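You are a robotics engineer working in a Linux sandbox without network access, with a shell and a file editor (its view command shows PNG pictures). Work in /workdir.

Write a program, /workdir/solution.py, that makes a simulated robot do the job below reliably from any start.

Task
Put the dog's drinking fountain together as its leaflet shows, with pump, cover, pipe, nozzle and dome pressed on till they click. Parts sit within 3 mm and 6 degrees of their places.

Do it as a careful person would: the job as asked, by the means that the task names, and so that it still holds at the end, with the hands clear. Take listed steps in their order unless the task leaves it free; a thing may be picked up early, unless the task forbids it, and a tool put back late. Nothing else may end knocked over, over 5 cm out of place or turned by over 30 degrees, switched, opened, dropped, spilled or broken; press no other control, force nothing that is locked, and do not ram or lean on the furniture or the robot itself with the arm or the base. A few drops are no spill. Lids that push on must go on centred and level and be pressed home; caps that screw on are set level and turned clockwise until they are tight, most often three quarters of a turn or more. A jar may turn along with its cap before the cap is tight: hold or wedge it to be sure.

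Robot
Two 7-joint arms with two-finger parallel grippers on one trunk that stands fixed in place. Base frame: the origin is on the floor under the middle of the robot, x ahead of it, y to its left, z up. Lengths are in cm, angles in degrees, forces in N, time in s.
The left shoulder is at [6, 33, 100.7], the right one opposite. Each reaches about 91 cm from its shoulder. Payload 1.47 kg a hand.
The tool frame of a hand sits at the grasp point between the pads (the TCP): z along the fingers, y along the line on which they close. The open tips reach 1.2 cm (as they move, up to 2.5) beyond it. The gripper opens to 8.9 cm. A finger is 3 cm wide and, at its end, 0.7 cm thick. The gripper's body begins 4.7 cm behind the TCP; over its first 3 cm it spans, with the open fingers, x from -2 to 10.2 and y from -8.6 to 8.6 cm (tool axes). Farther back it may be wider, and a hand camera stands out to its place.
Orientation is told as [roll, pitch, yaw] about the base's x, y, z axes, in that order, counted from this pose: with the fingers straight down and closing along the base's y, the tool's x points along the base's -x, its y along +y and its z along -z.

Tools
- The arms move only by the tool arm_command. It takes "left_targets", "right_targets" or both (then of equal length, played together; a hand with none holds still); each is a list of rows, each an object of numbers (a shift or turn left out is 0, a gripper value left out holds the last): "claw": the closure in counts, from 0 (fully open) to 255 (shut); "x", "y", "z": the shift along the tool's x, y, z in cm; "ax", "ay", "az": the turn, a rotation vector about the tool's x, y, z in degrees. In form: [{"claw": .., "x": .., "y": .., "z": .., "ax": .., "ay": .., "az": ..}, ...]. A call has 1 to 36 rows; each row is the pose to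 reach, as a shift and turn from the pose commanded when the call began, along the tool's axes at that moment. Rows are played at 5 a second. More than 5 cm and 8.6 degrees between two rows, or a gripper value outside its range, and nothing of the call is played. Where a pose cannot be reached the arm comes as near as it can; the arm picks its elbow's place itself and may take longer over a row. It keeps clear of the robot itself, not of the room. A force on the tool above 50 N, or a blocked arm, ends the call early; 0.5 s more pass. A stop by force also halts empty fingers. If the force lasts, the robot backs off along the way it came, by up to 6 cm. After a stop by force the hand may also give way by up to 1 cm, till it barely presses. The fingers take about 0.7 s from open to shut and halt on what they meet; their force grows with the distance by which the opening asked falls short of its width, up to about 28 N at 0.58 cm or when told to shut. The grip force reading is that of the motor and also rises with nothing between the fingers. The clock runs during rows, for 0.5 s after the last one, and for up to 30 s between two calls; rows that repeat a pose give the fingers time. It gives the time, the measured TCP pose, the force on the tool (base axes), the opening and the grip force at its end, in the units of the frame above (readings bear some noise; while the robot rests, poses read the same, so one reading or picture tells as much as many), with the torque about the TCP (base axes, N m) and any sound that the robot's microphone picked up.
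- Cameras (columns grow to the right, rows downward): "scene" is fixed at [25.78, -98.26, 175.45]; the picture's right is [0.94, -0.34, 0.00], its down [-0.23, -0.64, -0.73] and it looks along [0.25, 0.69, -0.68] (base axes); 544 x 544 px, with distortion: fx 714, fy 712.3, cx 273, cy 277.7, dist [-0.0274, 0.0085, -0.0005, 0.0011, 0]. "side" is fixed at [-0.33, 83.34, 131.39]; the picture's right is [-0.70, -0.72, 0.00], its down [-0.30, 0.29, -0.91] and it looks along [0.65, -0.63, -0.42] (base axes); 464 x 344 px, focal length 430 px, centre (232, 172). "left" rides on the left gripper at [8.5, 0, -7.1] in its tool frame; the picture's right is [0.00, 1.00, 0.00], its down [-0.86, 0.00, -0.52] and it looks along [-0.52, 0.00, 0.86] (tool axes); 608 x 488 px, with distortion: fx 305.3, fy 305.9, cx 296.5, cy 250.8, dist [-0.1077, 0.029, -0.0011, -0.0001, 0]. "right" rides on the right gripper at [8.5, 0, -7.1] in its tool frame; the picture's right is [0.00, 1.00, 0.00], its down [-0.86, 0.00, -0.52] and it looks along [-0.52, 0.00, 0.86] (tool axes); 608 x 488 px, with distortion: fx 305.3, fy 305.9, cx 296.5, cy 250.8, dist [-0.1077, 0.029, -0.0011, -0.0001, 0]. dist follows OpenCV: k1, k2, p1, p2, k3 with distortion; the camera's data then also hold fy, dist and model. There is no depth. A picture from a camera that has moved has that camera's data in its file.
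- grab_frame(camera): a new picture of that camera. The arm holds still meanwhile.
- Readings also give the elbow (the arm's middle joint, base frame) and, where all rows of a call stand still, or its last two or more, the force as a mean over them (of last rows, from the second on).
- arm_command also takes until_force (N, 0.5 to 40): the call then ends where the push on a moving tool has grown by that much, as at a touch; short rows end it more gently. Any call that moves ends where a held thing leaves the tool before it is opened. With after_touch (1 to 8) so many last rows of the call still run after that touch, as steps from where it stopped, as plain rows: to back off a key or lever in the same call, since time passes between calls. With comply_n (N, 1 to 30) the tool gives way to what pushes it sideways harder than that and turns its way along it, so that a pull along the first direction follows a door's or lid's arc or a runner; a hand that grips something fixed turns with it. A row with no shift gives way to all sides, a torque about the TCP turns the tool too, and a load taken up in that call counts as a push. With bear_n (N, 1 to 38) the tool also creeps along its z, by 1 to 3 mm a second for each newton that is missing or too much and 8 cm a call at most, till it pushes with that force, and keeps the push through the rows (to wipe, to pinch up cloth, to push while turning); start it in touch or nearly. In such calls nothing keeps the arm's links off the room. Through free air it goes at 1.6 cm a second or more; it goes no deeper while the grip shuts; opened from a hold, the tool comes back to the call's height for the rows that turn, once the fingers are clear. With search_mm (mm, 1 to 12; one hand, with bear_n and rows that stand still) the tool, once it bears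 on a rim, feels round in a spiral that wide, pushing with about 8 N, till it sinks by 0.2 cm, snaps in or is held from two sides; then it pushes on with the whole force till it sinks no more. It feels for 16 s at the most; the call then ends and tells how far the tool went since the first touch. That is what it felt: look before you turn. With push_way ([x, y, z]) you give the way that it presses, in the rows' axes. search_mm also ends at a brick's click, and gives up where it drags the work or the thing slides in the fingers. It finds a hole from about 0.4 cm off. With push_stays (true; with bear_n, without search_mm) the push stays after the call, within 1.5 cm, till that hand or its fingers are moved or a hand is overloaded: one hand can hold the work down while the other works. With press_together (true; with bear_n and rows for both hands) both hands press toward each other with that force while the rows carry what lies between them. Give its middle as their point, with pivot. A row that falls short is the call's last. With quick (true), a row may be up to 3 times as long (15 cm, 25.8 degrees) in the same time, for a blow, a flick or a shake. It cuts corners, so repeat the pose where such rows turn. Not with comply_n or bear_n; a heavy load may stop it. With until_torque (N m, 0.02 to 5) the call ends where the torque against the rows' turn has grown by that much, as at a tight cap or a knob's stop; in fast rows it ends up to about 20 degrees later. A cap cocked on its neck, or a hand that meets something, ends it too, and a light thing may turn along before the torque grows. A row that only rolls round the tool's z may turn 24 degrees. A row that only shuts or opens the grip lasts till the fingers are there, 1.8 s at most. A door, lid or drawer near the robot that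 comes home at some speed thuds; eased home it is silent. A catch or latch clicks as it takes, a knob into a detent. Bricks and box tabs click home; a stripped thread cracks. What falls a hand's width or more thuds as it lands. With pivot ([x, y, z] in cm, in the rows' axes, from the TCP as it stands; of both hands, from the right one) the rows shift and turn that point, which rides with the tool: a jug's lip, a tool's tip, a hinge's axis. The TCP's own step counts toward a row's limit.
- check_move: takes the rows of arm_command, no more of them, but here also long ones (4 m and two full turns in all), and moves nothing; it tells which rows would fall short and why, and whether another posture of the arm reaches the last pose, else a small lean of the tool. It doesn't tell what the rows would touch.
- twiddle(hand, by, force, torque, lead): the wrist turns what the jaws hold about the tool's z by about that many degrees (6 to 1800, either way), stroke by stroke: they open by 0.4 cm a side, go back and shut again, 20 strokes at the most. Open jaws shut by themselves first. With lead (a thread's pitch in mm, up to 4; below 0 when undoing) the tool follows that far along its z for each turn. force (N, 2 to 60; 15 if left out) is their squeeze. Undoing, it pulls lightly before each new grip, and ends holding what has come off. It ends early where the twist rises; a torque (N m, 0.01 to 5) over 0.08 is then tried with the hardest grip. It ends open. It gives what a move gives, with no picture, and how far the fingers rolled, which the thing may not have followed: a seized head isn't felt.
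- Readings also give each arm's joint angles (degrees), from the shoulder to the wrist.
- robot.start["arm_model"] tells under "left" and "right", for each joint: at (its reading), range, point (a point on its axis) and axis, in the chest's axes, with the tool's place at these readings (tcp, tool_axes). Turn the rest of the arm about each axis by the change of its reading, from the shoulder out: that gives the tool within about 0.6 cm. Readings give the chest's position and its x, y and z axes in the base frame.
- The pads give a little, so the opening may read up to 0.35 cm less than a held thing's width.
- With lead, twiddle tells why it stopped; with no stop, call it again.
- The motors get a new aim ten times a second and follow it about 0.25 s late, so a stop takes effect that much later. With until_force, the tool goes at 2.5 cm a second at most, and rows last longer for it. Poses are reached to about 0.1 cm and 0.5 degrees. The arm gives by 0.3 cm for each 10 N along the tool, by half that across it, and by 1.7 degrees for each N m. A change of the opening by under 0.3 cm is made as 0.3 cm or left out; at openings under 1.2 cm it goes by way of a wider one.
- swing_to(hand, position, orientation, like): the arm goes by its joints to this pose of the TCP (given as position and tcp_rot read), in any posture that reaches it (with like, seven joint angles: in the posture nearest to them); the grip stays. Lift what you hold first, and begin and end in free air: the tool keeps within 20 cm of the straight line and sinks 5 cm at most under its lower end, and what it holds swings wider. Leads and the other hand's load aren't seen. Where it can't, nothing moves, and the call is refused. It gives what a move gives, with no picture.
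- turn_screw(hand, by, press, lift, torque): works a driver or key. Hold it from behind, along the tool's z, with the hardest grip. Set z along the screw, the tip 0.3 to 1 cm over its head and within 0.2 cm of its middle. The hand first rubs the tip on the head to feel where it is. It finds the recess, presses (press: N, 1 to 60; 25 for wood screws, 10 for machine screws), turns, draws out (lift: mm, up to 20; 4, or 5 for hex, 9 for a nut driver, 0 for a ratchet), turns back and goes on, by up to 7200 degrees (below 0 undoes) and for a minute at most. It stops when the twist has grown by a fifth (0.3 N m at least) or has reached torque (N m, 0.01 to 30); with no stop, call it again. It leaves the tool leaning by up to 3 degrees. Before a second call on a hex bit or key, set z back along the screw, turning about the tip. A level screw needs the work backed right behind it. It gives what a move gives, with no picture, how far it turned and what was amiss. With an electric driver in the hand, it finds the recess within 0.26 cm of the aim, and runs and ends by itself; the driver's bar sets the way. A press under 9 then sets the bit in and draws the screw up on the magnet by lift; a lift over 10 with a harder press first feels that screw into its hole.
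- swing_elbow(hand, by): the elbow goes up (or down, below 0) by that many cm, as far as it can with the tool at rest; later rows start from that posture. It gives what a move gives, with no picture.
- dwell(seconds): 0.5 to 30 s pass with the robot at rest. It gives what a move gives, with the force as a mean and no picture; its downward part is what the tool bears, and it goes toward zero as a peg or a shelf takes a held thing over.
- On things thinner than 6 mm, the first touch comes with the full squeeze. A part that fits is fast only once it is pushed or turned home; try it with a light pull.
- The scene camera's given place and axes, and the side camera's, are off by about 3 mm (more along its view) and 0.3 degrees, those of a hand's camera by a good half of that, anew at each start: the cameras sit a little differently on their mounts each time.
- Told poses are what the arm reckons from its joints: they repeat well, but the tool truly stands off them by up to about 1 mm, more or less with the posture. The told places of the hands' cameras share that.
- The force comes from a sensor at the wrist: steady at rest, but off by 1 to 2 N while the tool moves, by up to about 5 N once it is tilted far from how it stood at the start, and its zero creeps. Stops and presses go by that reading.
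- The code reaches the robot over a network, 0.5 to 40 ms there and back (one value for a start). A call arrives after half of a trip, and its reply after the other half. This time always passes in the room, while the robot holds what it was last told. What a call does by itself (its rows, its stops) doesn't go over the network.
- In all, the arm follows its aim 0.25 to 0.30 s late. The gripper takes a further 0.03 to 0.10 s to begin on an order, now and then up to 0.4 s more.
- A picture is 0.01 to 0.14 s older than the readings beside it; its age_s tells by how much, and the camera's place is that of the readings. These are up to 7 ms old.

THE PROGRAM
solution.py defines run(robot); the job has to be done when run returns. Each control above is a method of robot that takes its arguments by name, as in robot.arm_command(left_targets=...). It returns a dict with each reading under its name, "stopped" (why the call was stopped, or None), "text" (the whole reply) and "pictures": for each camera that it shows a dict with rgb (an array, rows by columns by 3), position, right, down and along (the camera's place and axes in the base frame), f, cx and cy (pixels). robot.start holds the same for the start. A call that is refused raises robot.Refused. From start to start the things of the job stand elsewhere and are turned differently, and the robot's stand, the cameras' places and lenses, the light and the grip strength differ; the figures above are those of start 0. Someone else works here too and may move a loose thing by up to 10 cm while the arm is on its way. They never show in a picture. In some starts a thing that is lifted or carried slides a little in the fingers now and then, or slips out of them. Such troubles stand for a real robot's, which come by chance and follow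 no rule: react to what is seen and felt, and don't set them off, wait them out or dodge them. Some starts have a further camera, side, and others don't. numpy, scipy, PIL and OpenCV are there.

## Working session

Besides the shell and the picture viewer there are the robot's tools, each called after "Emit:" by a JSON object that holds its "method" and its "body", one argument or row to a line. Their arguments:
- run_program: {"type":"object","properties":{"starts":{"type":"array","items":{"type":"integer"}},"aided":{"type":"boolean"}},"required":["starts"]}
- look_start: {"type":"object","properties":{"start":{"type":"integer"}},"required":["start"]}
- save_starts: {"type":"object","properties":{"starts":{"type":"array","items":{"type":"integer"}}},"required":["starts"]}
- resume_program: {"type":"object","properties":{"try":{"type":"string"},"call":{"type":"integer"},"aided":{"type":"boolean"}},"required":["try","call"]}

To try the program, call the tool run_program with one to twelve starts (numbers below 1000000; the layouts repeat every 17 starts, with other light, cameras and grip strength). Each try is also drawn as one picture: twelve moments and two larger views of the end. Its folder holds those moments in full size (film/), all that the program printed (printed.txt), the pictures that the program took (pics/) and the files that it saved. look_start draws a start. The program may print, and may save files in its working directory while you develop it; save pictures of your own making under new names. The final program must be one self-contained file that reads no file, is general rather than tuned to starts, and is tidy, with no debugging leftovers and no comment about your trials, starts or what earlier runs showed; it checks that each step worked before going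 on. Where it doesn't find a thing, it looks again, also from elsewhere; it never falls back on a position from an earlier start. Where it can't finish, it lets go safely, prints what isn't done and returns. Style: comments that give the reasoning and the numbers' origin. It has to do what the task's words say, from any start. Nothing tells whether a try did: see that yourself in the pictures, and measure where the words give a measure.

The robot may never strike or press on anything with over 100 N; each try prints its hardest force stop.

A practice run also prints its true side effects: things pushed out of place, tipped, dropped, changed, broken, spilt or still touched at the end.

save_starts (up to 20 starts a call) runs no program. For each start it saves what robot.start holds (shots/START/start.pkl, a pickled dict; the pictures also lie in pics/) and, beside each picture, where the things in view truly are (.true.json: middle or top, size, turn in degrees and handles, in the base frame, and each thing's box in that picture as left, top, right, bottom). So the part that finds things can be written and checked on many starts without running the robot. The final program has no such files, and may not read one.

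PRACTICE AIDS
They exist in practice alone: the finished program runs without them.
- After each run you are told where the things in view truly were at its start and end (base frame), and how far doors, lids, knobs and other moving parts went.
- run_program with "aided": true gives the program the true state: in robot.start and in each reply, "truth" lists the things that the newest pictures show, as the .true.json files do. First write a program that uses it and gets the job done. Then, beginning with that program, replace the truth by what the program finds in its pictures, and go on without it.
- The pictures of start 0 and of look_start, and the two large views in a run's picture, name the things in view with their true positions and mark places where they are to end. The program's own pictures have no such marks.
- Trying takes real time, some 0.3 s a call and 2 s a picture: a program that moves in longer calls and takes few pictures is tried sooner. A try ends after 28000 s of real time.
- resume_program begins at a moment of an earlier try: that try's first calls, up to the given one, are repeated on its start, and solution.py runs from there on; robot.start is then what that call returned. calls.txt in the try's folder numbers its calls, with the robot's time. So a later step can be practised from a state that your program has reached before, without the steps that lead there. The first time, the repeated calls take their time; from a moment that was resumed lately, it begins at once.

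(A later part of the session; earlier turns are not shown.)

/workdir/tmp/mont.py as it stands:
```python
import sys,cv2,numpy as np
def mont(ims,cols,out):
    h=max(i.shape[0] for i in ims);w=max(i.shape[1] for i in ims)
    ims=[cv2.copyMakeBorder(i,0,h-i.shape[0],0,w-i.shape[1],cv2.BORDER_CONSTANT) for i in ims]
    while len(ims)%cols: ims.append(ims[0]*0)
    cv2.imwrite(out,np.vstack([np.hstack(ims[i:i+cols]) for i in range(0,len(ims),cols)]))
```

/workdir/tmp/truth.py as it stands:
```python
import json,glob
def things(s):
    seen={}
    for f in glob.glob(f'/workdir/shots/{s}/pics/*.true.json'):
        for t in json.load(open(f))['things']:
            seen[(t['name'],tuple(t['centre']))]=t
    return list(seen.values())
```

```bash
cd /workdir; cat src/c_vision.py
```

```text
# ---------------------------------------------------------------------------------------------
# Pictures, and the fitting of a known shape to their edges.
# ---------------------------------------------------------------------------------------------

class Picture:
    """A hand camera's picture. `mount` corrects the camera's told place, in the tool frame."""

    def __init__(self, data, tool, opening, mount):
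        self.tool = tool
        self.rgb = data["rgb"].astype(np.float32)
        self.eye = np.array(data["position"]) + tool[:3, :3] @ mount
        self.axes = np.array([data["right"], data["down"], data["along"]])
        self.focal = np.array([data["f"], data.get("fy", data["f"])])
        self.centre = np.array([data["cx"], data["cy"]])
        self.distortion = np.array(data.get("dist", np.zeros(5)), float)
        self.size = np.array(self.rgb.shape[1::-1])
        self.hand = [(body, tool @ pose) for body, pose in hand_bodies(opening)[:-1]]
        covered = np.max([self.silhouette(body, pose) for body, pose in self.hand], 0)
        self.open_view = 1 - cv2.dilate(covered, np.ones((11, 11), np.uint8)).astype(np.float32)
        # The camera squeezes bright tones; undone, a paint keeps its colour in light and in shade.
        smooth = cv2.GaussianBlur(self.rgb, (0, 0), 0.8)
        self.linear = smooth / (1 - smooth / 400) + 10
        # The square root evens out the edges of black and of white parts.
        self.tones = cv2.GaussianBlur(np.sqrt(self.rgb + 4), (0, 0), 0.6)
        self.fields, self.colours = {}, {}
        self.spare = np.ones_like(self.open_view)   # 0 where a known thing accounts for the picture

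    def project(self, points):
        seen = (points - self.eye) @ self.axes.T
        # Points far outside the view are kept outside it, where the lens model would fold them back.
        x, y = np.moveaxis(np.clip(seen[..., :2] / np.maximum(seen[..., 2:], 0.1), -1.6, 1.6), -1, 0)
        k1, k2, p1, p2, k3 = self.distortion
        r = x * x + y * y
        gain = 1 + r * (k1 + r * (k2 + r * k3))
        return np.stack([x * gain + 2 * p1 * x * y + p2 * (r + 2 * x * x),
                         y * gain + 2 * p2 * x * y + p1 * (r + 2 * y * y)], -1) * self.focal + self.centre

    def at_height(self, pixels, height):
        """Where the sight lines of pixels come down to a height."""
        lens = np.array([[self.focal[0], 0, self.centre[0]], [0, self.focal[1], self.centre[1]], [0, 0, 1]])
        flat = cv2.undistortPoints(np.array(pixels, float).reshape(-1, 1, 2), lens, self.distortion)[:, 0]
        ways = np.c_[flat, np.ones(len(flat))] @ self.axes
        return self.eye + ways * (height - self.eye[2]) / np.minimum(ways[:, 2:], -0.05)

    @staticmethod
    def sample(image, pixels):
        """The image between its pixels, and 0 outside it. OpenCV wants the places as a picture too."""
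        count = pixels.size // 2
        grid = np.zeros((count // 256 + 1, 256, 2), np.float32)
        grid.reshape(-1, 2)[:count] = pixels.reshape(-1, 2)
        values = cv2.remap(image, grid, None, cv2.INTER_LINEAR).reshape((-1,) + image.shape[2:])
        return values[:count].reshape(pixels.shape[:-1] + image.shape[2:])

    def shows(self, points, others=()):
        """Which points lie in the frame and are hidden neither by the hand nor by other bodies."""
        pixels = self.project(points)
        shown = ((pixels > 3) & (pixels < self.size - 4)).all(1)
        near_hand = self.sample(self.open_view, pixels) < 0.5
        for bodies, doubtful in ((self.hand, near_hand), (others, True)):
            for body, pose in bodies:
                chosen, back = shown & doubtful, inverse(pose)
                shown[chosen] = ~body.hides(carry(back, points[chosen]), carry(back, self.eye))
        return shown

    def sort_colours(self, table_colour):
        """Marks each pixel's paint. Taken against the table's colour, light and camera drop out."""
        red, green, blue = np.moveaxis(np.log(self.linear / table_colour), 2, 0)
        light, red, blue = (red + green + blue) / 3, red - green, blue - green
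        # The table is a warm beige, so white, grey and black things all come out bluish.
        grey = (red > -0.3) & (red < 0.02) & (blue > 0.085) & (blue < 0.48)
        self.colours = {name: mask * self.open_view for name, mask in {
            "table": (red > -0.07) & (red < 0.13) & (blue > -0.22) & (blue < 0.085) & (light > -1.6),
            "pale": grey & (light > -1.0) | (self.rgb > 240).all(2),
            "black": grey & (light < -0.8) | (light < -2.0),
            "blue": (red < -0.22) & (blue > 0.4),
            "teal": (red < -0.5) & (blue > 0.05) & (blue < 0.47),
            "green": (red < -0.3) & (blue < -0.15),
            "yellow": (red > -0.1) & (red < 0.3) & (blue < -0.3),
            "orange": (red > 0.27) & (blue < -0.05)}.items()}

    def silhouette(self, body, pose):
        """The pixels that a body covers, with its hollows filled."""
        mask = np.zeros(self.size[::-1], np.uint8)
        for solid in body.solids:
            points = carry(pose, solid.ridges[:, 0])
            ahead = points[(points - self.eye) @ self.axes[2] > 2]
            if len(ahead):
                cv2.fillConvexPoly(mask, cv2.convexHull(self.project(ahead).round().astype(np.int32)), 1)
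        return mask

    def edge_field(self, blur):
        """Edge strength (0 to 1) times the doubled edge direction, so that mere texture averages out."""
        if blur not in self.fields:
            du, dv = (cv2.Sobel(self.tones, -1, *order) / 8 for order in ((1, 0), (0, 1)))
            doubled = np.dstack([(du * du - dv * dv).sum(2), (2 * du * dv).sum(2)])
            strength = np.sqrt(length(doubled))
            # 0.35 a pixel is about three times the grain.
            doubled *= (1 / (strength * (strength + 0.35) + 1e-6))[..., None]
            self.fields[blur] = cv2.GaussianBlur(doubled, (0, 0), blur)
        return self.fields[blur]


class Sight:
    """The edges of a body at a pose that one picture can show."""

    def __init__(self, picture, body, pose, others=()):
        self.picture = picture
        points, directions, contour = body.edges(carry(inverse(pose), picture.eye))
        in_sight = ~body.hides(points, carry(inverse(pose), picture.eye))
        shown = in_sight.copy()
        shown[in_sight] = picture.shows(carry(pose, points[in_sight]), others)
        self.share = shown.sum() / max(in_sight.sum(), 1)
        self.points, self.directions = points[shown], directions[shown]
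        # A crease between two lit faces of one colour may show faintly or not at all.
        self.weights = np.where(contour[shown], 1.0, 0.5)

    def placed(self, pose):
        """The points, and for each the step in space that is one pixel across its edge."""
        points = carry(pose, self.points)
        ways = points - self.picture.eye
        across = unit(np.cross(self.directions @ pose[:3, :3].T, ways))
        pixels = self.picture.project(points)
        normals = (self.picture.project(points + 0.01 * across) - pixels) / 0.01
        return points, across / length(normals)[:, None], pixels, unit(normals)

    def match(self, pose, shifts, blur):
        """For each shift of the body, how well the picture's spare edges run along its edges."""
        if len(self.points) == 0:
            return np.zeros(len(shifts))
        points, _, _, normals = self.placed(pose)
        u, v = normals.T
        pixels = self.picture.project(points + shifts[:, None])
        found = self.picture.sample(self.picture.edge_field(blur) * self.picture.spare[..., None], pixels)
        return (found * np.stack([u * u - v * v, 2 * u * v], 1)).sum(2) @ self.weights / self.weights.sum()

    def misses(self, pose, span):
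        """For each point: how many pixels across lies the picture's edge, and how clear is it."""
        points, steps, pixels, normals = self.placed(pose)
        offsets = np.arange(-span - 1, span + 1.1, 0.5)
        tones = self.picture.sample(self.picture.tones, pixels[:, None] + offsets[:, None] * normals[:, None])
        slopes, offsets = length(tones[:, 2:] - tones[:, :-2]), offsets[1:-1]
        peaks = (slopes[:, 1:-1] >= slopes[:, :-2]) & (slopes[:, 1:-1] > slopes[:, 2:])
        best = 1 + np.argmax(peaks * np.sqrt(slopes[:, 1:-1]) * np.exp(-(offsets[1:-1] / span) ** 2), 1)
        rows = np.arange(len(best))
        before, peak, after = (slopes[rows, best + k] for k in (-1, 0, 1))
        misses = offsets[best] + np.clip(0.25 * (after - before) / np.maximum(2 * peak - before - after, 1e-6), -1, 1)
        return points, steps, misses, self.weights * peaks[rows, best - 1] * peak ** 2 / (peak ** 2 + 0.5 ** 2)


def refine(bodies, pictures, freedom, others=(), spans=(5, 3, 2), axes=np.eye(3)):
    """The common motion that lays the bodies' edges on those of the pictures (Gauss-Newton).

    `freedom` is how far they are expected to be off: three shifts and three turns about `axes`.
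    """
    motion, moved = np.eye(4), np.zeros(6)
    stiffness = 1 / np.maximum(freedom, 1e-3) ** 2
    for span in spans:
        placed = [(body, motion @ pose) for body, pose in bodies]
        sights = [(Sight(picture, *placed[k], [*placed[:k], *placed[k + 1:], *others]), bodies[k][1])
                  for picture in pictures for k in range(len(bodies))]
        for _ in range(4):
            middle = carry(motion @ bodies[0][1], bodies[0][0].middle)
            normal, pull = np.diag(stiffness), -stiffness * moved
            for sight, pose in sights:
                if len(sight.points) < 8:
                    continue
                points, steps, misses, weights = sight.misses(motion @ pose, span)
                rates = steps / (steps * steps).sum(1, keepdims=True)
                rates = np.c_[rates @ axes, np.radians(np.cross(points - middle, rates)) @ axes]
                # Neighbouring points err alike: a sight counts as 100 measurements at most, of 1 pixel each.
                weights *= min(1, 100 / len(points)) / (1 + (2 * misses / span) ** 2) ** 2
                normal += rates.T * weights @ rates
                pull += rates.T * weights @ misses
            step = np.linalg.solve(normal, pull)
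            moved += step
            motion = shift(*(middle + axes @ step[:3])) @ turn(axes @ step[3:]) @ shift(*-middle) @ motion
    return motion


def table_colour(pictures, level):
    """The commonest colour of the level in front of the robot, as one camera renders it."""
    points = np.mgrid[45:85:0.7, -60:60:0.7, level:level + 1].reshape(3, -1).T
    samples = np.log(np.concatenate([p.sample(p.linear, p.project(points[p.shows(points)])) for p in pictures]))
    hues = samples - samples[:, 1:2]
    alike = np.ones(len(hues), bool)
    for _ in range(4):
        alike = length(hues - np.median(hues[alike], 0)) < 0.07
    return np.exp(np.median(hues[alike], 0) + np.median(samples[alike, 1]))


def mount_error(picture):
    """How far the camera sits from its told place, from where its picture shows the open pads."""
    pads, picture.hand = picture.hand[:2], picture.hand[2:]
    shifts = np.mgrid[(slice(-0.6, 0.61, 0.08),) * 3].reshape(3, -1).T
    rough = shift(*shifts[np.argmax(sum(Sight(picture, *pad).match(pad[1], shifts, 1.5) for pad in pads))])
    fine = refine([(body, rough @ pose) for body, pose in pads], [picture], [0.3] * 3 + [0] * 3, spans=(3, 2))
    picture.hand = pads + picture.hand
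    return -place_of(fine @ rough) @ picture.tool[:3, :3]
```

```bash
cd /workdir; cat src/d_scene.py
```

```text
# ---------------------------------------------------------------------------------------------
# What is known of the table and the things on it.
# ---------------------------------------------------------------------------------------------

CELL = 0.25
GRID = np.moveaxis(np.mgrid[25:120:CELL, -90:90:CELL], 0, -1)   # the map: all that the arms reach
FOUND = 0.3     # a true match scores about twice this, a chance match about half


def cells(points):
    index = np.round((points[..., :2] - GRID[0, 0]) / CELL).astype(int)
    return tuple(np.moveaxis(np.clip(index, 0, np.array(GRID.shape[:2]) - 1), -1, 0))


def cover(points):
    """The map cells within the outline of some points."""
    corners = cv2.convexHull(np.stack(cells(points)[::-1], 1).astype(np.int32))
    return cv2.fillConvexPoly(np.zeros(GRID.shape[:2], np.uint8), corners, 1) > 0


def room_in(mask):
    """For each map cell of a mask, the distance to the mask's border."""
    return cv2.distanceTransform(mask.astype(np.uint8), cv2.DIST_L2, cv2.DIST_MASK_PRECISE) * CELL


def wide_part(mask, radius):
    """What a disc of that radius can sweep within a mask."""
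    return room_in(room_in(mask) < radius) < radius


def widened(heights, margin):
    return cv2.dilate(heights, cv2.getStructuringElement(cv2.MORPH_ELLIPSE, (2 * round(margin / CELL) + 1,) * 2))


def resting(kind, lean):
    """The pose of a kind that rests at height 0 with its middle over the origin and its axis leaning to +x."""
    pose = turn(Y * lean) @ shift(*-kind.body.middle)
    return raised(pose, -carry(pose, kind.body.corners)[:, 2].min())


def lean_of(thing):
    return angle_between(thing.axis, Z)


def is_lying(thing):
    return 25 < lean_of(thing) < 155


def facing_skin(picture, body, pose):
    """Some points on the side of a body that is turned to the camera."""
    eye, skin, normals = carry(inverse(pose), picture.eye), body.skin[:300], body.normals[:300]
    return carry(pose, skin[(unit(eye - skin) * normals).sum(1) > 0.35])


def rate(thing, pictures, others=()):
    """How well the pictures bear a thing out (0 to about 0.8), and the most of it that one could show."""
    scores, shares = [], []
    for picture in pictures:
        sight = Sight(picture, thing.kind.body, thing.pose, others)
        skin = facing_skin(picture, thing.kind.body, thing.pose)
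        pixels = picture.project(skin[picture.shows(skin, others)])
        seen = picture.sample(picture.open_view, pixels).sum()
        painted = picture.sample(picture.colours[thing.kind.colour], pixels).sum() / seen if seen > 3 else 1.0
        # Bores and shade hide up to 40 % of a part's paint.
        scores.append(sight.match(thing.pose, np.zeros((1, 3)), 0.6)[0] * min(1, painted / 0.6) / thing.kind.clarity)
        shares.append(sight.share)
    return np.average(scores, weights=np.square(shares) + 1e-6), max(shares)


def guesses(kind, lean, picture, area, level):
    """Tries a kind in every turn at every place where the picture shows its colour."""
    body = kind.body
    period = kind.repeat if lean % 180 == 0 else 180 if kind.reversible else 360
    # The turns are so close that no point of it is more than 0.35 cm from where it is in one of them.
    count = max(1, int(np.ceil(np.radians(period) * body.reach / 0.7)))
    poses = [turn(Z * period * k / count) @ resting(kind, lean) for k in range(count)]
    pixel = (picture.eye[2] - level) / picture.focal[0]
    painted = picture.colours[kind.colour] * picture.spare
    solid = np.maximum(painted, 0.8 * (picture.open_view - picture.colours["table"]) * picture.spare)

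    stride = 2 if body.radius > 5 else 1
    places = GRID[::stride, ::stride][area[::stride, ::stride]]
    places = np.c_[places, np.full(len(places), level)]
    nearby = cv2.blur(painted, (int(2 * body.radius / pixel) + 1,) * 2)
    places = places[picture.sample(nearby, picture.project(places + carry(poses[0], body.middle))) > 0.15]

    # First by outline, which is cheap: filled inside and clear around. Within a tile a thing looks the same.
    tiles = np.unique(np.floor(places[:, :2] / (6 * stride)), axis=0, return_inverse=True)[1].ravel()
    trials = []
    for tile in np.unique(tiles):
        centre = places[tiles == tile].mean(0)
        shifts = places[tiles == tile] - centre
        moves = picture.project(centre + carry(poses[0], body.middle) + shifts)
        moves = (moves - moves.mean(0))[:, None]
        for pose in poses:
            pose = shift(*centre) @ pose
            inside = picture.project(facing_skin(picture, body, pose))
            rim = cv2.convexHull(picture.project(carry(pose, body.corners[::3])).astype(np.float32))[:, 0]
            rim = rim + unit(rim - rim.mean(0)) * 0.7 / pixel
            filled = picture.sample(solid, inside[:30] + moves).mean(1)
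            fit = np.where(filled > 0.65, filled - 0.3 * picture.sample(solid, rim[::2] + moves).mean(1), 0)
            if fit.max() > 0:
                trials.append((fit.max(), pose, shifts[fit > fit.max() - 0.15]))

    # Then by edges. An outline says less of a small thing, so more of its trials go on.
    for _, pose, shifts in sorted(trials, key=lambda trial: -trial[0])[:int(4 + 500 / body.reach ** 2)]:
        sight = Sight(picture, body, pose)
        scores = sight.match(pose, shifts, max(0.6, round(0.3 * stride / pixel) / 2)) * min(1, 1.5 * sight.share)
        yield Thing(kind, shift(*shifts[scores.argmax()]) @ pose, scores.max())


class Scene:
    def __init__(self, level):
        self.level = level                              # the table's height
        self.loose = []                                 # things that lie about
        self.stack = []                                 # the basin and what has been fitted, in order
        self.refuted = []                               # what was taken for a part, and was none from nearby
        self.bare = np.zeros(GRID.shape[:2], bool)      # where the table's top has been seen, or a part on it

    def of_kind(self, kind):
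        return [thing for thing in self.loose if thing.kind is kind]

    def bodies(self, without=()):
        return [(thing.kind.body, thing.pose) for thing in self.stack + self.loose if thing not in without]

    def map_table(self, pictures):
        points = np.dstack([GRID, np.full(self.bare.shape, self.level)])
        for picture in pictures:
            plain = picture.colours["table"] * (length(picture.edge_field(1.0)) < 0.45)
            self.bare |= wide_part(picture.sample(plain, picture.project(points)) > 0.9, 1.5)

    def top(self):
        """The table's extent. Floor and paper can have its colour, but an edge parts them from it."""
        pieces, _ = ndimage.label(wide_part(self.bare, 1.5))
        return cover(GRID[pieces == pieces[cells(self.stack[0].middle)] if self.stack else pieces > 0])

    def foreign(self, radius=2.0):
        """Where something wide stands that is no known part (the leaflet, a plant), or nothing was seen."""
        past_front_edge = np.maximum.accumulate(self.top(), 0)
        return wide_part(past_front_edge & ~self.bare, radius)

    def heights(self, things, with_foreign=False):
        """The height of what stands on each map cell, widened by a cell; 0 where nothing does."""
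        heights = np.zeros(self.bare.shape, np.float32)
        if with_foreign and self.stack:
            # The leaflet leans back by 26 degrees and is 28 cm high; 15 degrees are counted on.
            foreign = self.foreign()
            heights[:] = foreign * (self.level + np.minimum(4 + np.cumsum(foreign, 0) * CELL * 3.7, 28))
        for thing in things:
            points = carry(thing.pose, np.r_[thing.kind.body.skin, thing.kind.body.corners])
            np.maximum.at(heights, cells(points), points[:, 2])
        return widened(heights, CELL)

    def account(self, pictures):
        """Marks what the known things explain, so that nothing else is seen into it."""
        for picture in pictures:
            claimed = np.zeros(picture.spare.shape, np.uint8)
            for thing in self.stack + self.loose:
                mask = picture.silhouette(thing.kind.body, thing.pose)
                if thing.kind not in (BASIN, STAND):
                    claimed |= mask
                elif mask.any():
                    # Other things may rest on these, so only their edges are theirs.
                    points = Sight(picture, thing.kind.body, thing.pose).points
                    for pixel in picture.project(carry(thing.pose, points[length(points[:, :2]) > 1])):
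                        cv2.circle(claimed, pixel.round().astype(int), 2, 1, -1)
            picture.spare = 1 - cv2.dilate(claimed, np.ones((3, 3))).astype(np.float32)

    def settle(self, thing, pictures, spans=(4, 2.5, 2)):
        """Fits a roughly placed thing to the pictures and gives its score; None if they can't show it."""
        others = self.bodies(without=[thing] + self.of_kind(STAND))
        lean = 8 if is_lying(thing) else 0
        freedom = [1, 1, 0.4, lean, lean, 20 if lean or thing.kind.repeat else 0]
        thing.pose = refine([(thing.kind.body, thing.pose)], pictures, freedom, others, spans) @ thing.pose
        thing.score, share = rate(thing, pictures, others)
        return thing.score if share > 0.5 else None

    def clashes(self, thing):
        """Whether a thing would take up the room of a known one, or has been refuted."""
        for other in self.stack + self.loose + [other for other in self.refuted if other.kind is thing.kind]:
            if other.kind is BASIN:
                if apart(thing.middle, other.middle) < 2.5:
                    return True
            elif STAND not in (thing.kind, other.kind) and length(thing.middle - other.middle) < 2:
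                return True
        return False

    def search(self, kind, pictures):
        """Looks for one more thing of a kind, first in the posture in which it usually rests."""
        leans = [90, 0] if kind is NOZZLE else [0] + [90] * bool(kind.leans)
        leans += [180] * (not kind.reversible and kind not in (BASIN, STAND))
        area = (room_in(self.top()) > 0.5) & (room_in(~self.foreign(kind.body.radius + 2)) > 1)
        self.account(pictures)
        found = []
        for lean in leans:
            trials = [(guess, picture) for picture in pictures
                      for guess in guesses(kind, lean, picture, area, self.level) if not self.clashes(guess)]
            trials.sort(key=lambda trial: -trial[0].score)
            if kind is PIPE and lean == 0:
                trials[:0] = [(Thing(PIPE, raised(stand.pose, STAND_TOP)), pictures[-1]) for stand in self.of_kind(STAND)]
            odds = 1.0 if lean == leans[0] else 0.8
            for guess, picture in trials[:8]:
                alone = self.settle(guess, [picture]) or 0
                joint = Thing(kind, guess.pose)
                # It may have been moved between two pictures, so one picture alone counts too, but less.
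                joint.score, guess.score = odds * (self.settle(joint, pictures) or 0), odds * 0.7 * alone
                found += [joint, guess]
            if any(thing.score > 1.3 * FOUND for thing in found):
                break
        for picture in pictures:
            picture.spare = np.ones_like(picture.spare)
        best = max(found, key=lambda thing: thing.score, default=None)
        if best is None or best.score < FOUND:
            return None
        (self.stack if kind is BASIN else self.loose).append(best)
        self.bare |= room_in(~cover(carry(best.pose, kind.body.corners))) < 1
        return best
```

```bash
cd /workdir; cat src/e_arm.py
```

```text
# ---------------------------------------------------------------------------------------------
# One arm with its hand and camera.
# ---------------------------------------------------------------------------------------------

class Trouble(Exception):
    """A step did not go as it should. The work is then looked over, and the step tried again."""


DOWN = turn(X * 180)    # the fingers point down, and the camera is on the side away from the robot
STRAIGHT = 64.9         # from shoulder to wrist with the elbow straight, by the arm's model


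def leaning(azimuth, tilt):
    """The hand with its fingers `tilt` off the vertical, pointing toward an azimuth."""
    return turn(Z * azimuth) @ turn(Y * -tilt) @ DOWN


def between(first, last, step):
    """Poses on the straight way, at most `step` cm and 7.5 degrees apart (a row may turn by 8.6)."""
    count = max(1, int(np.ceil(max(gap(first, last) / (step, 7.5)))))
    way, spin = place_of(last) - place_of(first), rotation_of(inverse(first) @ last)
    return [shift(*way * k / count) @ first @ turn(spin * k / count) for k in range(1, count + 1)]


class Arm:
    def __init__(self, robot, side, readings):
        self.robot, self.side, self.readings = robot, side, readings
        self.sign = 1 if side == "left" else -1
        self.shoulder = np.array([6, 33 * self.sign, 100.7])
        self.home = shift(32, 50 * self.sign, 108) @ leaning(30 * self.sign, 0)
        self.mount, self.table_colour = np.zeros(3), None
        self.load = None        # the part in the fingers, with its pose in the tool frame
        self.clicked = False

    def read(self, name):
        return np.array(self.readings[f"{self.side}_{name}"], float)

    @property
    def pose(self):
        roll, pitch, yaw = self.read("tcp_rot")
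        return shift(*self.read("position")) @ turn(Z * yaw) @ turn(Y * pitch) @ turn(X * roll) @ turn(Y * 180)

    @property
    def opening(self):
        return float(self.read("gripper_width"))

    def picture(self):
        reply = self.robot.grab_frame(camera=self.side)
        self.readings.update(reply)
        picture = Picture(reply["pictures"][self.side], self.pose, self.opening, self.mount)
        if self.table_colour is not None:
            picture.sort_colours(self.table_colour)
        return picture

    # What the arm can reach. These take one tool pose or an array of them.

    def wrist(self, poses):
        """By the arm's model the wrist lies 24.7 cm behind the TCP, and from there 7.6 cm toward the shoulder."""
        along = poses[..., :3, 2]
        behind = place_of(poses) - 24.7 * along
        inward = self.shoulder - behind
        return behind + 7.6 * unit(inward - along * (inward * along).sum(-1, keepdims=True))

    def stretch(self, poses):
        return length(self.wrist(poses) - self.shoulder)

    def azimuth(self, poses):
        return bearing(self.wrist(poses) - self.shoulder)

    def twist(self, poses):
        """How far the hand is rolled against the arm: about the last joint's angle, which ends at 175."""
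        across, along = poses[..., :3, 0], poses[..., :3, 2]
        return wrap(bearing(across + along * across[..., 2:] / (1.0001 - along[..., 2:])) - self.azimuth(poses))

    def within_reach(self, pose):
        for _ in range(3):
            pose = shift(*heading(self.azimuth(pose)) * min(0, STRAIGHT - 0.3 - self.stretch(pose))) @ pose
        return pose

    def sweep(self, last):
        """Poses from here to `last` on which the last joint turns the way that avoids its stop."""
        first, joint = self.pose, self.sign * self.read("joint angles")[6]
        twists = (joint + wrap(self.twist(first) - joint), self.twist(last))
        ends = np.array([[*place_of(pose), *rotation_of(tipping(-Z, pose[:3, 2])), self.azimuth(pose) + twist]
                         for pose, twist in zip((first, last), twists)])
        way = ends[1] - ends[0]
        count = 2 + int(max(length(way[:3]) / 3, np.hypot(length(way[3:6]), way[6]) / 6.5))
        return [shift(*row[:3]) @ turn(row[3:6]) @ turn(Z * row[6]) @ DOWN for row in np.linspace(*ends, count)]

    def can_reach(self, pose, lift):
        """Asks the robot itself, which also knows its joint limits and its own body."""
        way = [self.within_reach(above) for above in self.sweep(raised(pose, lift))[::-4][::-1]]
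        return "every row is in reach" in self.robot.check_move(**self.targets(self.rows(way + [pose])))["text"]

    # Moving.

    def rows(self, poses):
        steps = inverse(self.pose) @ np.array(poses)
        return [dict(zip(("x", "y", "z", "ax", "ay", "az"), map(float, [*place_of(step), *rotation_of(step)])))
                for step in steps]

    def targets(self, rows):
        return {f"{self.side}_targets": rows}

    def play(self, rows, **options):
        """Gives why the call was stopped, or None."""
        reply = self.robot.arm_command(**self.targets(rows), **options)
        self.readings.update(reply)
        self.clicked |= "snap" in str(reply.get("heard"))
        return reply["stopped"]

    def move(self, *poses, step=4.0, touch=None):
        """Goes through the poses. With `touch` it ends on meeting that force, and then gives False."""
        path = [row for ends in zip([self.pose, *poses], poses) for row in between(*ends, step)]
        options = {"until_force": touch} if touch else {}
        # 22 rows turn by less than half a turn, so that their rotation vectors are unambiguous.
        for first in range(0, len(path), 22):
            stopped = self.play(self.rows(path[first:first + 22]), **options)
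            if stopped and touch and "as much as was asked" in stopped:
                return False
            if stopped:
                raise Trouble(stopped)
        if any(gap(self.pose, poses[-1]) > (0.8, 3)):
            raise Trouble("the arm fell short of its aim")
        return True

    def grip(self, opening):
        """The claw's count runs linearly from 8.93 cm at 0 to shut at 255."""
        self.play([{"claw": float(np.clip((8.93 - opening) / 0.0352, 0, 255))}])

    def nudge(self, step):
        """Shifts the commanded pose, from which a loaded arm stands off."""
        return self.play([dict(zip("xyz", map(float, step @ self.pose[:3, :3])))])

    def bear(self, force, lowest):
        """Pushes straight down until that force, a new click or the height `lowest`, and eases off again.

        The arm is a spring of about 13 N/cm that skids outward by a third of what it is bent. The steps
        make up for that and yield to sideways force, or the loose basin would be shoved along.
        """
        start, unloaded, asked = place_of(self.pose), self.read("ft_force"), np.zeros(3)
        inward, clicked = -heading(self.azimuth(self.pose)), self.clicked
        for _ in range(25):
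            felt = self.read("ft_force") - unloaded
            if felt[2] >= force or self.clicked != clicked or self.pose[2, 3] <= lowest:
                break
            step = felt * (0.02, 0.02, 0) + (inward / 3 - Z) * np.clip((force - felt[2]) / 15, 0.12, 0.45)
            if self.nudge(step):
                return
            asked += step
        self.nudge(place_of(self.pose) - start - asked)
```

```bash
cd /workdir; cat src/f_plan.py; cat tmp/dev.py
```

```text
# ---------------------------------------------------------------------------------------------
# Planning: which arm takes a part, how, and whether it is set down on the way.
# All approaches are vertical, so a hand that is clear of the height map has a clear way there.
# ---------------------------------------------------------------------------------------------

PICK_GAP, RELEASE_GAP = 1.5, 1.1    # how much wider than a part the fingers are as they come and as they go
TURNS = np.array([turn(Z * angle) for angle in range(0, 360, 15)])


def width_of(kind):
    """A filter is taken from its straight face to its arc, 1.6 cm beside its middle."""
    return 2 * kind.wall[0] if kind.wall else 4.8


def pad_outline(tool, opening):
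    """Points round the pad, brought into the plane midway between the fingers."""
    x, z = PAD.solids[0].outline.walk(0.05)[0].T
    return carry(tool, np.c_[x, 0 * x, z + tip_of(opening)])


def lowered_to(height, tool, opening):
    return raised(tool, height - pad_outline(tool, opening)[:, 2].min())


def hold_of(pad, lines, bottom, top):
    """The pads touch along upright lines; the length of the shortest."""
    spans = [np.clip(pad[np.abs(pad[:, 0] - x) < 0.04, 2], bottom, top) for x in lines]
    return min(np.ptp(span) if len(span) else 0 for span in spans)


def wall_grasps(kind):
    """Across a round wall, at any angle to the axis that the part's ways of resting call for."""
    (_, bottom, top), width = kind.wall, width_of(kind)
    tilts = [10, 20, 30, 40, 50, 60] + [75, 90, 110, 130] * bool(kind.leans)
    for tilt, ahead, depth in product([0, *tilts, *np.negative(tilts)], (0, 0.25, 0.5, 0.9), (0.75, 1.15, 1.6, 2.2, 3)):
        tool = shift(ahead * np.sign(tilt), 0, 0) @ leaning(0, tilt) @ shift(0, 0, -tip_of(width))
        tool = lowered_to(top - depth, tool, width)
        # The part may turn out to stand 0.3 cm off, either way.
        hold = hold_of(pad_outline(tool, width), (-0.3, 0.3), bottom, top)
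        if hold > 0.45 and (tilt or not ahead):
            yield tool, 0.6 / hold


def filter_grasps():
    top, width = FILTER.body.height, width_of(FILTER)
    for side, azimuth in product((1, -1), (0, 180)):
        # Square on. A pad over the notch would wedge in it, so the pads lie beside it, and their
        # inner corners have to be on the filter, or its arc is squeezed out from under them.
        for tilt, depth in product((0, 8, 13, 20, 35), (0.7, 0.95, 1.12, 1.45)):
            tool = lowered_to(top - depth, leaning(azimuth, tilt), width)
            pad = pad_outline(tool, width)
            corners = carry(tool, np.array([[x, 0, tip_of(width) - PAD_CORNER] for x in (-1.05, 1.05)]))
            if corners[np.argmin(side * corners[:, 0]), 2] < top - 0.13:
                inner = (side * pad[pad[:, 2] < top, 0]).min()
                yield shift(side * (1.55 - inner), 0.3 + width / 2, 0) @ tool, 0.5 / depth + tilt / 60
        # Aslant, from the arc to a corner of the notch: to fetch one that lies far off and broadside on.
        for slant, tilt in product((30, 45), (25, 35, 45)):
            corner = carry(turn(Z * -side * slant), np.array([-side * 1.57, 0.3, 0]))
            tool = lowered_to(0.25, leaning(azimuth, tilt), 5.4 - corner[1])
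            pad = pad_outline(tool, 5.4 - corner[1])
            aside = -corner[0] - side * (side * pad[pad[:, 2] < top, 0]).max()
            if hold_of(pad + aside * X, (0, corner[0]), 0, top) > 0.6:
                yield turn(Z * side * slant) @ shift(aside, (5.4 + corner[1]) / 2, 0) @ tool, 2.0


@cache
def grasps(kind):
    """Tool poses in a part's own frame, and for each a cost that grows as the hold gets shorter."""
    return tuple(np.array(column) for column in zip(*(wall_grasps(kind) if kind.wall else filter_grasps())))


@cache
def hand_skin(width, spread):
    """Points all over a hand that is to close on `width`, and the height each has to keep over what lies below."""
    points, margins = [], []
    for body, pose in hand_bodies(width + spread) + [(FLANGE, np.eye(4))]:
        if body is PAD:
            # The tips swing forward as the fingers close.
            cloud, spacing = carry(raised(pose, tip_of(width) - tip_of(width + spread)), body.corners), 0.3
        else:
            cloud, spacing = carry(pose, np.r_[body.corners, body.skin]), 2.0 if body is FLANGE else 1.2
        points.append(cloud[np.unique(np.round(cloud / spacing), axis=0, return_index=True)[1]])
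        margins += [0.2 if body is PAD else 0.6] * len(points[-1])
    return np.concatenate(points), np.array(margins)


class Room:
    """What a hand has to keep clear of. It may come close to the `near` things; others cost extra."""
    BERTHS = ((0.6, 0.8), (1.2, 0.4), (2.0, 0.2))   # a sideways distance, and the cost of going nearer

    def __init__(self, scene, near, without=()):
        others = scene.heights([t for t in scene.stack + scene.loose if t not in [*near, *without]], with_foreign=True)
        self.heights = np.maximum(np.maximum(others, scene.heights(near)), scene.level)
        self.berths = [(widened(others, distance), cost) for distance, cost in self.BERTHS]

    def shortfall(self, tools, fingers):
        """How much higher the hand would have to be."""
        skin, margins = hand_skin(*fingers)
        points = carry(tools, skin)
        return (self.heights[cells(points)] + margins - points[..., 2]).max(-1)

    def cost(self, tools, fingers, slack):
        cost = np.where(self.shortfall(tools, fingers) <= slack, 0, np.inf)
        points = carry(tools[cost == 0], hand_skin(*fingers)[0][::2])
        below = cells(points)
        cost[cost == 0] = sum(extra * (heights[below] > points[..., 2]).any(1) for heights, extra in self.berths)
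        return cost

    def wrist_cost(self, wrists):
        """The wrist is a ball of 6 cm, and keeps 1 cm more."""
        underside = np.array([(x, y, -np.sqrt(49 - x * x - y * y)) for x, y in product(range(-6, 7, 2), repeat=2)
                              if x * x + y * y < 49])
        points = wrists[..., None, :] + underside
        return np.where((self.heights[cells(points)] < points[..., 2]).all(-1), 0, np.inf)


@dataclass
class Site:
    """The poses in which a part is or may be put, and how the hand has to come and go there."""
    room: Room
    poses: np.ndarray
    fingers: tuple          # the width that they close on, and how much wider they open
    lift: float = 5.0       # the height of the vertical approach
    slack: float = 0.0      # how much higher the hand may stop
    is_seat: bool = False


class Planner:
    DETOUR = 1.0    # the cost of setting a part down on the way
    EASY = 2.2      # a direct way that costs less is taken without looking for others

    def __init__(self, arms, scene):
        self.arms, self.scene = arms, scene
        self.failed = []    # arms with tool poses that they could not reach

    def effort(self, arm, tools, lift, reserve):
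        """An upright hand near the middle of its range sees best and reaches most truly.

        With a `reserve` of 1 the limits leave room for what only shows once the part is in the hand.
        """
        tilt = np.degrees(np.arccos(np.clip(-tools[..., 2, 2], -1, 1)))
        twist, stretch, above = np.abs(arm.twist(tools)), arm.stretch(tools), arm.stretch(raised(tools, lift))
        cost = (tilt / 50 + np.maximum(tilt - 35, 0) / 25 + twist / 400 + np.maximum(twist - 135, 0) / 50
                + np.maximum(np.maximum(stretch, above) - 61.5, 0) / 5 + np.maximum(32 - stretch, 0) / 10
                + np.maximum(-tools[..., 2, 0], 0))     # the camera hangs under the hand
        possible = ((tilt < 68 - 6 * reserve) & (twist < 168 - 6 * reserve) & (stretch > 22)
                    & (np.maximum(stretch + 0.5, above) < STRAIGHT - 0.2 - 0.7 * reserve))
        for pose in (pose for other, pose in self.failed if other is arm):
            possible &= (length(place_of(tools) - place_of(pose)) > 3) | (
                np.abs(tools[..., :3, :3] - pose[:3, :3]).max((-1, -2)) > 0.22)
        return np.where(possible, cost, np.inf)

    def ways(self, site, tools, reserve=1):
        """For each arm and grasp, the least cost of working at a site, and the part's pose for it."""
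        hands = site.poses[:, None] @ tools
        costs = np.array([self.effort(arm, hands, site.lift, reserve) + site.room.wrist_cost(arm.wrist(hands))
                          for arm in self.arms])
        for k in range(len(hands)):
            possible = np.isfinite(costs[:, k]).any(0)
            costs[:, k, possible] += site.room.cost(hands[k, possible], site.fingers, site.slack + 0.3 * (1 - reserve))
        return costs.min(1), site.poses[costs.argmin(1)]

    def site_of(self, thing):
        kind, pose = thing.kind, thing.pose
        if is_lying(thing):
            # Rolled so that in one of the turns the fingers close level.
            pose = shift(*place_of(pose)) @ turn(Z * bearing(thing.axis)) @ turn(Y * lean_of(thing))
        poses = pose @ (TURNS if kind.wall else TURNS[:1])
        if kind.reversible and is_lying(thing):
            poses = np.r_[poses, poses @ shift(0, 0, kind.body.height) @ turn(Y * 180)]
        return Site(Room(self.scene, [thing] + self.scene.stack[1:]), poses, (width_of(kind), PICK_GAP))

    def seat(self, kind):
        stack = self.scene.stack
        poses = raised(stack[0].pose, kind.seat) @ TURNS
        if kind is FILTER and stack[-1].kind is HOLDER:
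            poses = raised(stack[-1].pose, FILTER.seat - HOLDER.seat) @ TURNS[::12]
        elif kind is FILTER:
            poses = stack[-1].pose @ TURNS[12:13]
        lift = max(thing.kind.seat + thing.kind.body.height for thing in stack) + 1.2 - kind.seat
        return Site(Room(self.scene, stack[1:]), poses, (width_of(kind), RELEASE_GAP), lift, kind.drop, True)

    def stops(self, kind, lying, without=()):
        """For each of up to six free spots, at best such as both arms reach easily: its sites, upright first."""
        scene, room = self.scene, Room(self.scene, [], without)
        free = room_in(scene.top() & (room.heights <= scene.level + 0.01))
        farther = np.max([apart(GRID, arm.shoulder) for arm in self.arms], 0)
        merit = np.where(free > kind.body.reach + 2, np.minimum(free, kind.body.reach + 6) - 0.15 * farther, -np.inf)
        # The heading of a filter, or of a part on its side, decides how it can be taken up again.
        groups = [TURNS @ resting(kind, 0)] if kind.wall else list(TURNS[:, None] @ resting(kind, 0))
        groups += [turned @ resting(kind, 90) @ TURNS[::12] for turned in TURNS[::2] if lying and kind.leans]
        for _ in range(6):
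            if np.isinf(merit.max()):
                return
            spot = GRID[np.unravel_index(merit.argmax(), merit.shape)]
            merit[apart(GRID, spot) < 9] = -np.inf
            yield [Site(room, shift(*spot, scene.level) @ poses, (width_of(kind), PICK_GAP)) for poses in groups]

    def route(self, thing):
        """The first leg of the cheapest way to the seat: the arm, the thing's pose and grasp, and where it goes."""
        tools, holds = grasps(thing.kind)
        seat = self.seat(thing.kind)
        (here, poses), there = self.ways(self.site_of(thing), tools), self.ways(seat, tools)[0]
        options = [(here + holds + there, seat)]
        if options[0][0].min() > self.EASY:
            for sites in self.stops(thing.kind, lean_of(thing) > 25, without=[thing]):
                stays = [self.ways(site, tools)[0] for site in sites]
                onwards = [self.DETOUR + (stay + holds + there).min() for stay in stays]
                for site, stay, onward in zip(sites, stays, onwards):
                    by_upright = self.DETOUR + (stay + holds + stays[0]).min() + onwards[0]
                    options.append((here + holds + stay + min(onward, by_upright), site))
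        costs, site = min(options, key=lambda option: option[0].min())
        if np.isinf(costs.min()):
            raise Trouble("there is no way to bring it to its place")
        arm, grasp = np.unravel_index(costs.argmin(), costs.shape)
        return self.arms[arm], poses[arm, grasp], tools[grasp], site

    def placing(self, arm, held, sites):
        """The best of the sites for a part that is held in this way, and the part's pose there."""
        index = self.arms.index(arm)
        options = [(costs[index, 0], site, poses[index, 0]) for site in sites
                   for costs, poses in [self.ways(site, inverse(held)[None], reserve=0)]]
        cost, site, pose = min(options, key=lambda option: option[0], default=(np.inf, None, None))
        if np.isinf(cost):
            raise Trouble("there is no way to put it down as it is held")
        return site, pose

    def pressing(self, point, opening, preferred):
        """An arm and a tool pose with the lowest corners of the fingertips on a point of the fountain."""
        tools = [leaning(0, tilt) for tilt in (0, 8, 16, 24, 32)]
        pads = [pad_outline(tool, opening) for tool in tools]
        tools = np.array([shift(*-pad[pad[:, 2] < pad[:, 2].min() + 0.01].mean(0)) @ tool for tool, pad in zip(tools, pads)])
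        # The tips are meant to touch, so their margin is given up.
        site = Site(Room(self.scene, self.scene.stack[1:]), shift(*point) @ TURNS, (opening, 0), lift=3, slack=0.35)
        costs, poses = self.ways(site, tools)
        costs += [[0 if arm is preferred else 0.35] for arm in self.arms]
        if np.isinf(costs.min()):
            raise Trouble("there is no way to press it home")
        arm, index = np.unravel_index(costs.argmin(), costs.shape)
        return self.arms[arm], poses[arm, index] @ tools[index]
import os; os.environ["OPENBLAS_NUM_THREADS"]="1"
import sys,glob,pickle,json,cv2,numpy as np
sys.path.insert(0,'/workdir/tmp')
from mont import mont
from truth import things
import cam
exec(''.join(open(f).read() for f in sorted(glob.glob('/workdir/src/[a-y]_*.py'))))
NAME={'fountain basin':BASIN,'peg stand':STAND,'pump':PUMP,'impeller':IMPELLER,'pump cover':COVER,'foam sleeve':FOAM,'riser pipe':PIPE,'slotted tower':TOWER,'filter holder':HOLDER,'charcoal filter':FILTER,'steel drinking plate':PLATE,'nozzle':NOZZLE,'splash dome':DOME}
def true_pose(t):
    k=NAME[t['name']]; c=np.array(t['centre'],float)
    if t['tilt']>3: R=turn(Z*t['yaw'])@turn(Y*t['tilt'])
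    else: R=turn(Z*t['yaw'])
    m=k.body.middle.copy()
    if k is STAND: m[2]=1.9
    P=shift(*c)@R@shift(*-m)
    if t['tilt']<=3: P[2,3]=t['foot_top_z'][0]
    return P
def tool_of(p):
    A=np.array([p['right'],p['down'],p['along']]); L=np.array([[0,1,0],[-.855,0,-.519],[-.519,0,.855]])
    R=Rotation.from_matrix(A.T@L).as_matrix(); T=np.eye(4); T[:3,:3]=R; T[:3,3]=np.array(p['position'])-R@[8.5,0,-7.1]; return T
def fpic(f,w=8.88,mount=np.zeros(3)):
    p=cam.load(f); return Picture(p,tool_of(p),w,mount)
def spic(d,mount=np.zeros(3)):
    T=np.eye(4); T[:3,:3]=d['R']; T[:3,3]=d['P']; return Picture(d['pic'],T,d['w'],mount)
def draw(pic,items,k=1,crop=None,others=(),gamma=1):
    im=cv2.resize((255*(pic.rgb[:,:,::-1]/255)**gamma).astype(np.uint8),None,fx=k,fy=k,interpolation=cv2.INTER_CUBIC)
    for body,pose in items:
        s=Sight(pic,body,pose,others)
        for (u,v),w in zip(pic.project(carry(pose,s.points)),s.weights):
            cv2.circle(im,(int((u+.5)*k*16-8),int((v+.5)*k*16-8)),12,(0,0,255) if w==1 else (255,0,255),-1,cv2.LINE_AA,4)
    if crop is not None:
        c,r=crop; u,v=((pic.project(c)+.5)*k).astype(int); im=cv2.copyMakeBorder(im,r,r,r,r,cv2.BORDER_CONSTANT); u=min(max(u,0),im.shape[1]-2*r); v=min(max(v,0),im.shape[0]-2*r); im=im[v:v+2*r,u:u+2*r].copy()
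    return im
np.set_printoptions(precision=2,suppress=True,linewidth=170)
```

View /workdir/tmp/o.png

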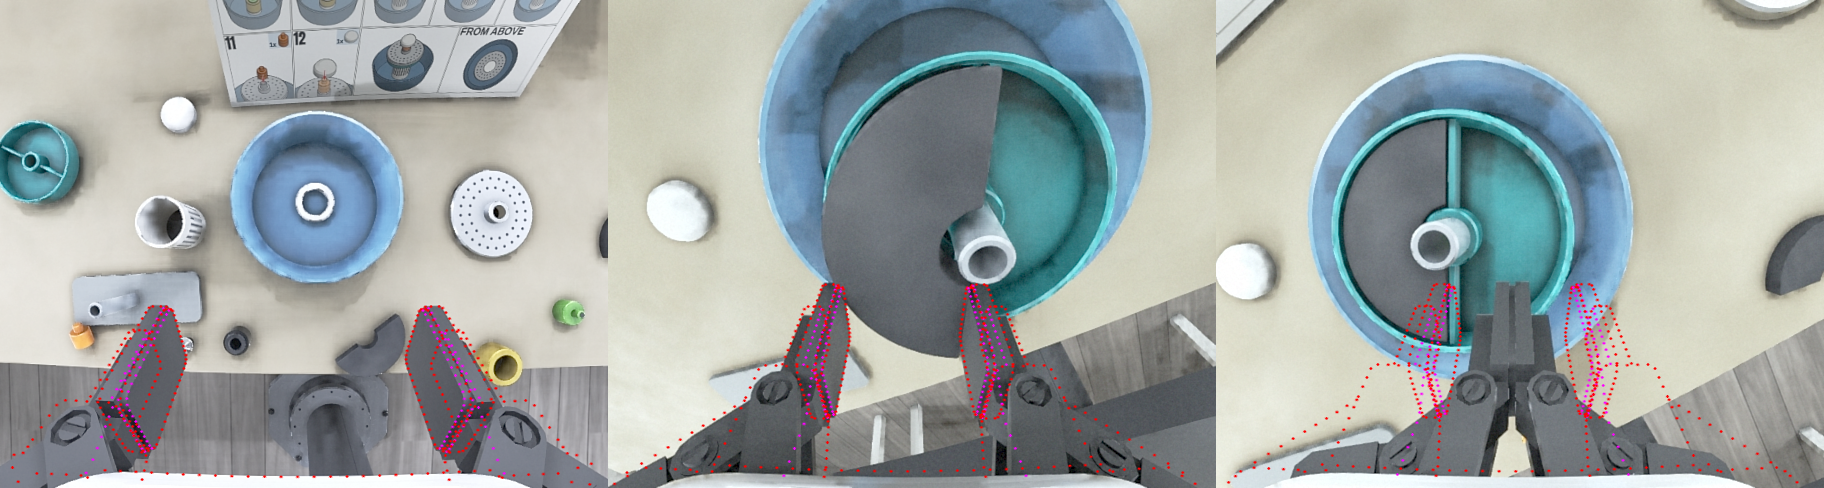

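```bash
cd /workdir; ls tmp runs; cat tmp/t8.py; cat tmp/t12.py
```

```text
runs:
002_start0
003_start0
004_start0
005_start0
006_start0
007_start8
008_start8
009_start8
010_start1
010_start10
010_start11
010_start12
010_start13
010_start2
010_start3
010_start4
010_start5
010_start6
010_start7
010_start9

tmp:
a.png
a.txt
b.png
b.txt
cam.py
dev.py
kin.py
lib0.py
m1.png
m1.py
m2.png
m2.py
m3.py
measure.py
mont.py
mounts.pkl
o.png
q0.py
q1.py
show.sh
t1.py
t10.py
t11.py
t12.py
t13.py
t14.py
t15.py
t2.py
t3.py
t4.py
t5.py
t6.py
t6b.py
t7.py
t8.py
t9.py
truth.py
from dev import *
import time
MM=pickle.load(open('tmp/mounts.pkl','rb'))
ims=[]
for s in map(int,sys.argv[1:]):
    D=pickle.load(open(f'runs/010_start{s}/shots.pkl','rb')); P=[]; t0=time.time()
    for h in ('left','right'):
        ds=[d for d in D if d['hand']==h and d['tag']=='survey']
        m=np.median([mount_error(spic(d)) for d in ds],0); ps=[spic(d,m) for d in ds]; tab=table_colour(ps,74)
        for p in ps: p.sort_colours(tab)
        P+=ps
    sc=Scene(74.); sc.map_table(P); T=[t for d in D if d['tag']=='survey' for t in d['truth']]; o=''
    for k in (BASIN,HOLDER,PLATE,STAND,FILTER,FILTER,TOWER,PIPE,FOAM,DOME,COVER,NOZZLE,PUMP,IMPELLER):
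        t1=time.time()
        th=sc.search(k,P)
        if th is None: o+=f' {k.name[:6]} NONE;'; continue
        e=min((length(carry(true_pose(t),k.body.middle)-th.middle),angle_between(true_pose(t)[:3,2],th.axis)) for t in T if NAME.get(t['name']) is k)
        o+=f' {k.name.split()[-1][:4]} {th.score:.2f}'+(f' e{e[0]:.1f}' if e[0]>.6 else '')+(f' a{e[1]:.0f}' if e[1]>5 else '')+(f' t{time.time()-t1:.0f}' if time.time()-t1>5 else '')+';'
    for k in (IMPELLER,):
        import dev; dev.FOUND=.2; th=sc.search(k,P); dev.FOUND=.3
        if th: sc.loose.remove(th); o+=f' FALSE {k.name} {th.score:.2f} {lean_of(th):.0f} {th.middle[:2].round()}' if th.score>.25 else ''
    print(s,round(time.time()-t0),o)
    im=np.dstack([sc.bare*120,sc.top()*80,sc.foreign()*255]).astype(np.uint8)[::-1,::-1]; ims.append(np.ascontiguousarray(im[::2,::2]))
mont(ims,5,'tmp/o.png')
from dev import *
import time
def dbg(pl,th):
    tools,holds=grasps(th.kind); a=pl.ways(pl.site_of(th),tools)[0]; b=pl.ways(pl.seat(th.kind),tools)[0]
    for n,c in (('pick',a),('seat',b)):
        print(' ',th.kind.name,n,[sorted({int(round(angle_between(t[:3,2],-Z))*np.sign(t[2,0])) for t in tools[np.isfinite(r)]}) for r in c])
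    print('  stops',[s[0].poses[0][:2,3] for s in pl.stops(th.kind,False,[th])])
for s in map(int,sys.argv[1:]):
    T=[t for t in things(s) if t['name'] in NAME]
    D=pickle.load(open(f'shots/{s}/start.pkl','rb'))
    arms=[Arm(None,h,D) for h in ('left','right')]; sc=Scene(74.)
    for t in T:
        th=Thing(NAME[t['name']],true_pose(t))
        if abs(th.pose[2,3]-74)<.2 and t['tilt']<3: th.pose[2,3]=74
        if th.kind is FILTER: th.pose=shift(*t['centre'][:2],74)@turn(Z*t['yaw'])@shift(0,-2.85,0)
        (sc.stack if th.kind is BASIN else sc.loose).append(th)
    b=sc.stack[0]
    sc.bare[(GRID[...,0]>42)&(GRID[...,0]<110)&(abs(GRID[...,1])<72)]=True
    xl=max([b.middle[0]+12.3]+[t.middle[0]+t.kind.body.radius+2 for t in sc.loose if abs(t.middle[1]-b.middle[1])<27])
    sc.bare[(GRID[...,0]>xl)&(abs(GRID[...,1]-b.middle[1])<22)]=False
    pl=Planner(arms,sc); o=''; t0=time.time()
    def d(a,T): return f"{a.side[0]}{angle_between(T[:3,2],-Z):.0f}/{a.twist(T):.0f}"
    for k in ORDER:
        o+=' | '+k.name.split()[-1][:4]
        for n in range(4):
            th=sc.of_kind(k)[0]
            try:
                a,pp,g,site=pl.route(th); tool=pp@g
                if not k.repeat or is_lying(th): th.pose=pp
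                held=inverse(tool)@th.pose
                # as planned pose may be turned
                site,pose=pl.placing(a,held,[site])
            except Trouble as e: o+=' FAIL '+str(e); dbg(pl,th); sc.loose.remove(th); pose=pl.seat(k).poses[0]; sc.stack.append(Thing(k,pose)); break
            o+=f" {d(a,tool)}>{d(a,pose@inverse(held))}"; sc.loose.remove(th)
            if site.is_seat:
                sc.stack.append(Thing(k,pose))
                try: a2,T2=pl.pressing(carry(pose,k.face[1]),k.face[0],a); o+=' p'+d(a2,T2).split('/')[0]
                except Trouble: o+=' NOPRESS'
                break
            sc.loose.append(Thing(k,pose)); o+=f"@{pose[0,3]:.0f},{pose[1,3]:.0f}"
    print(s,round(time.time()-t0),o,flush=True)
```

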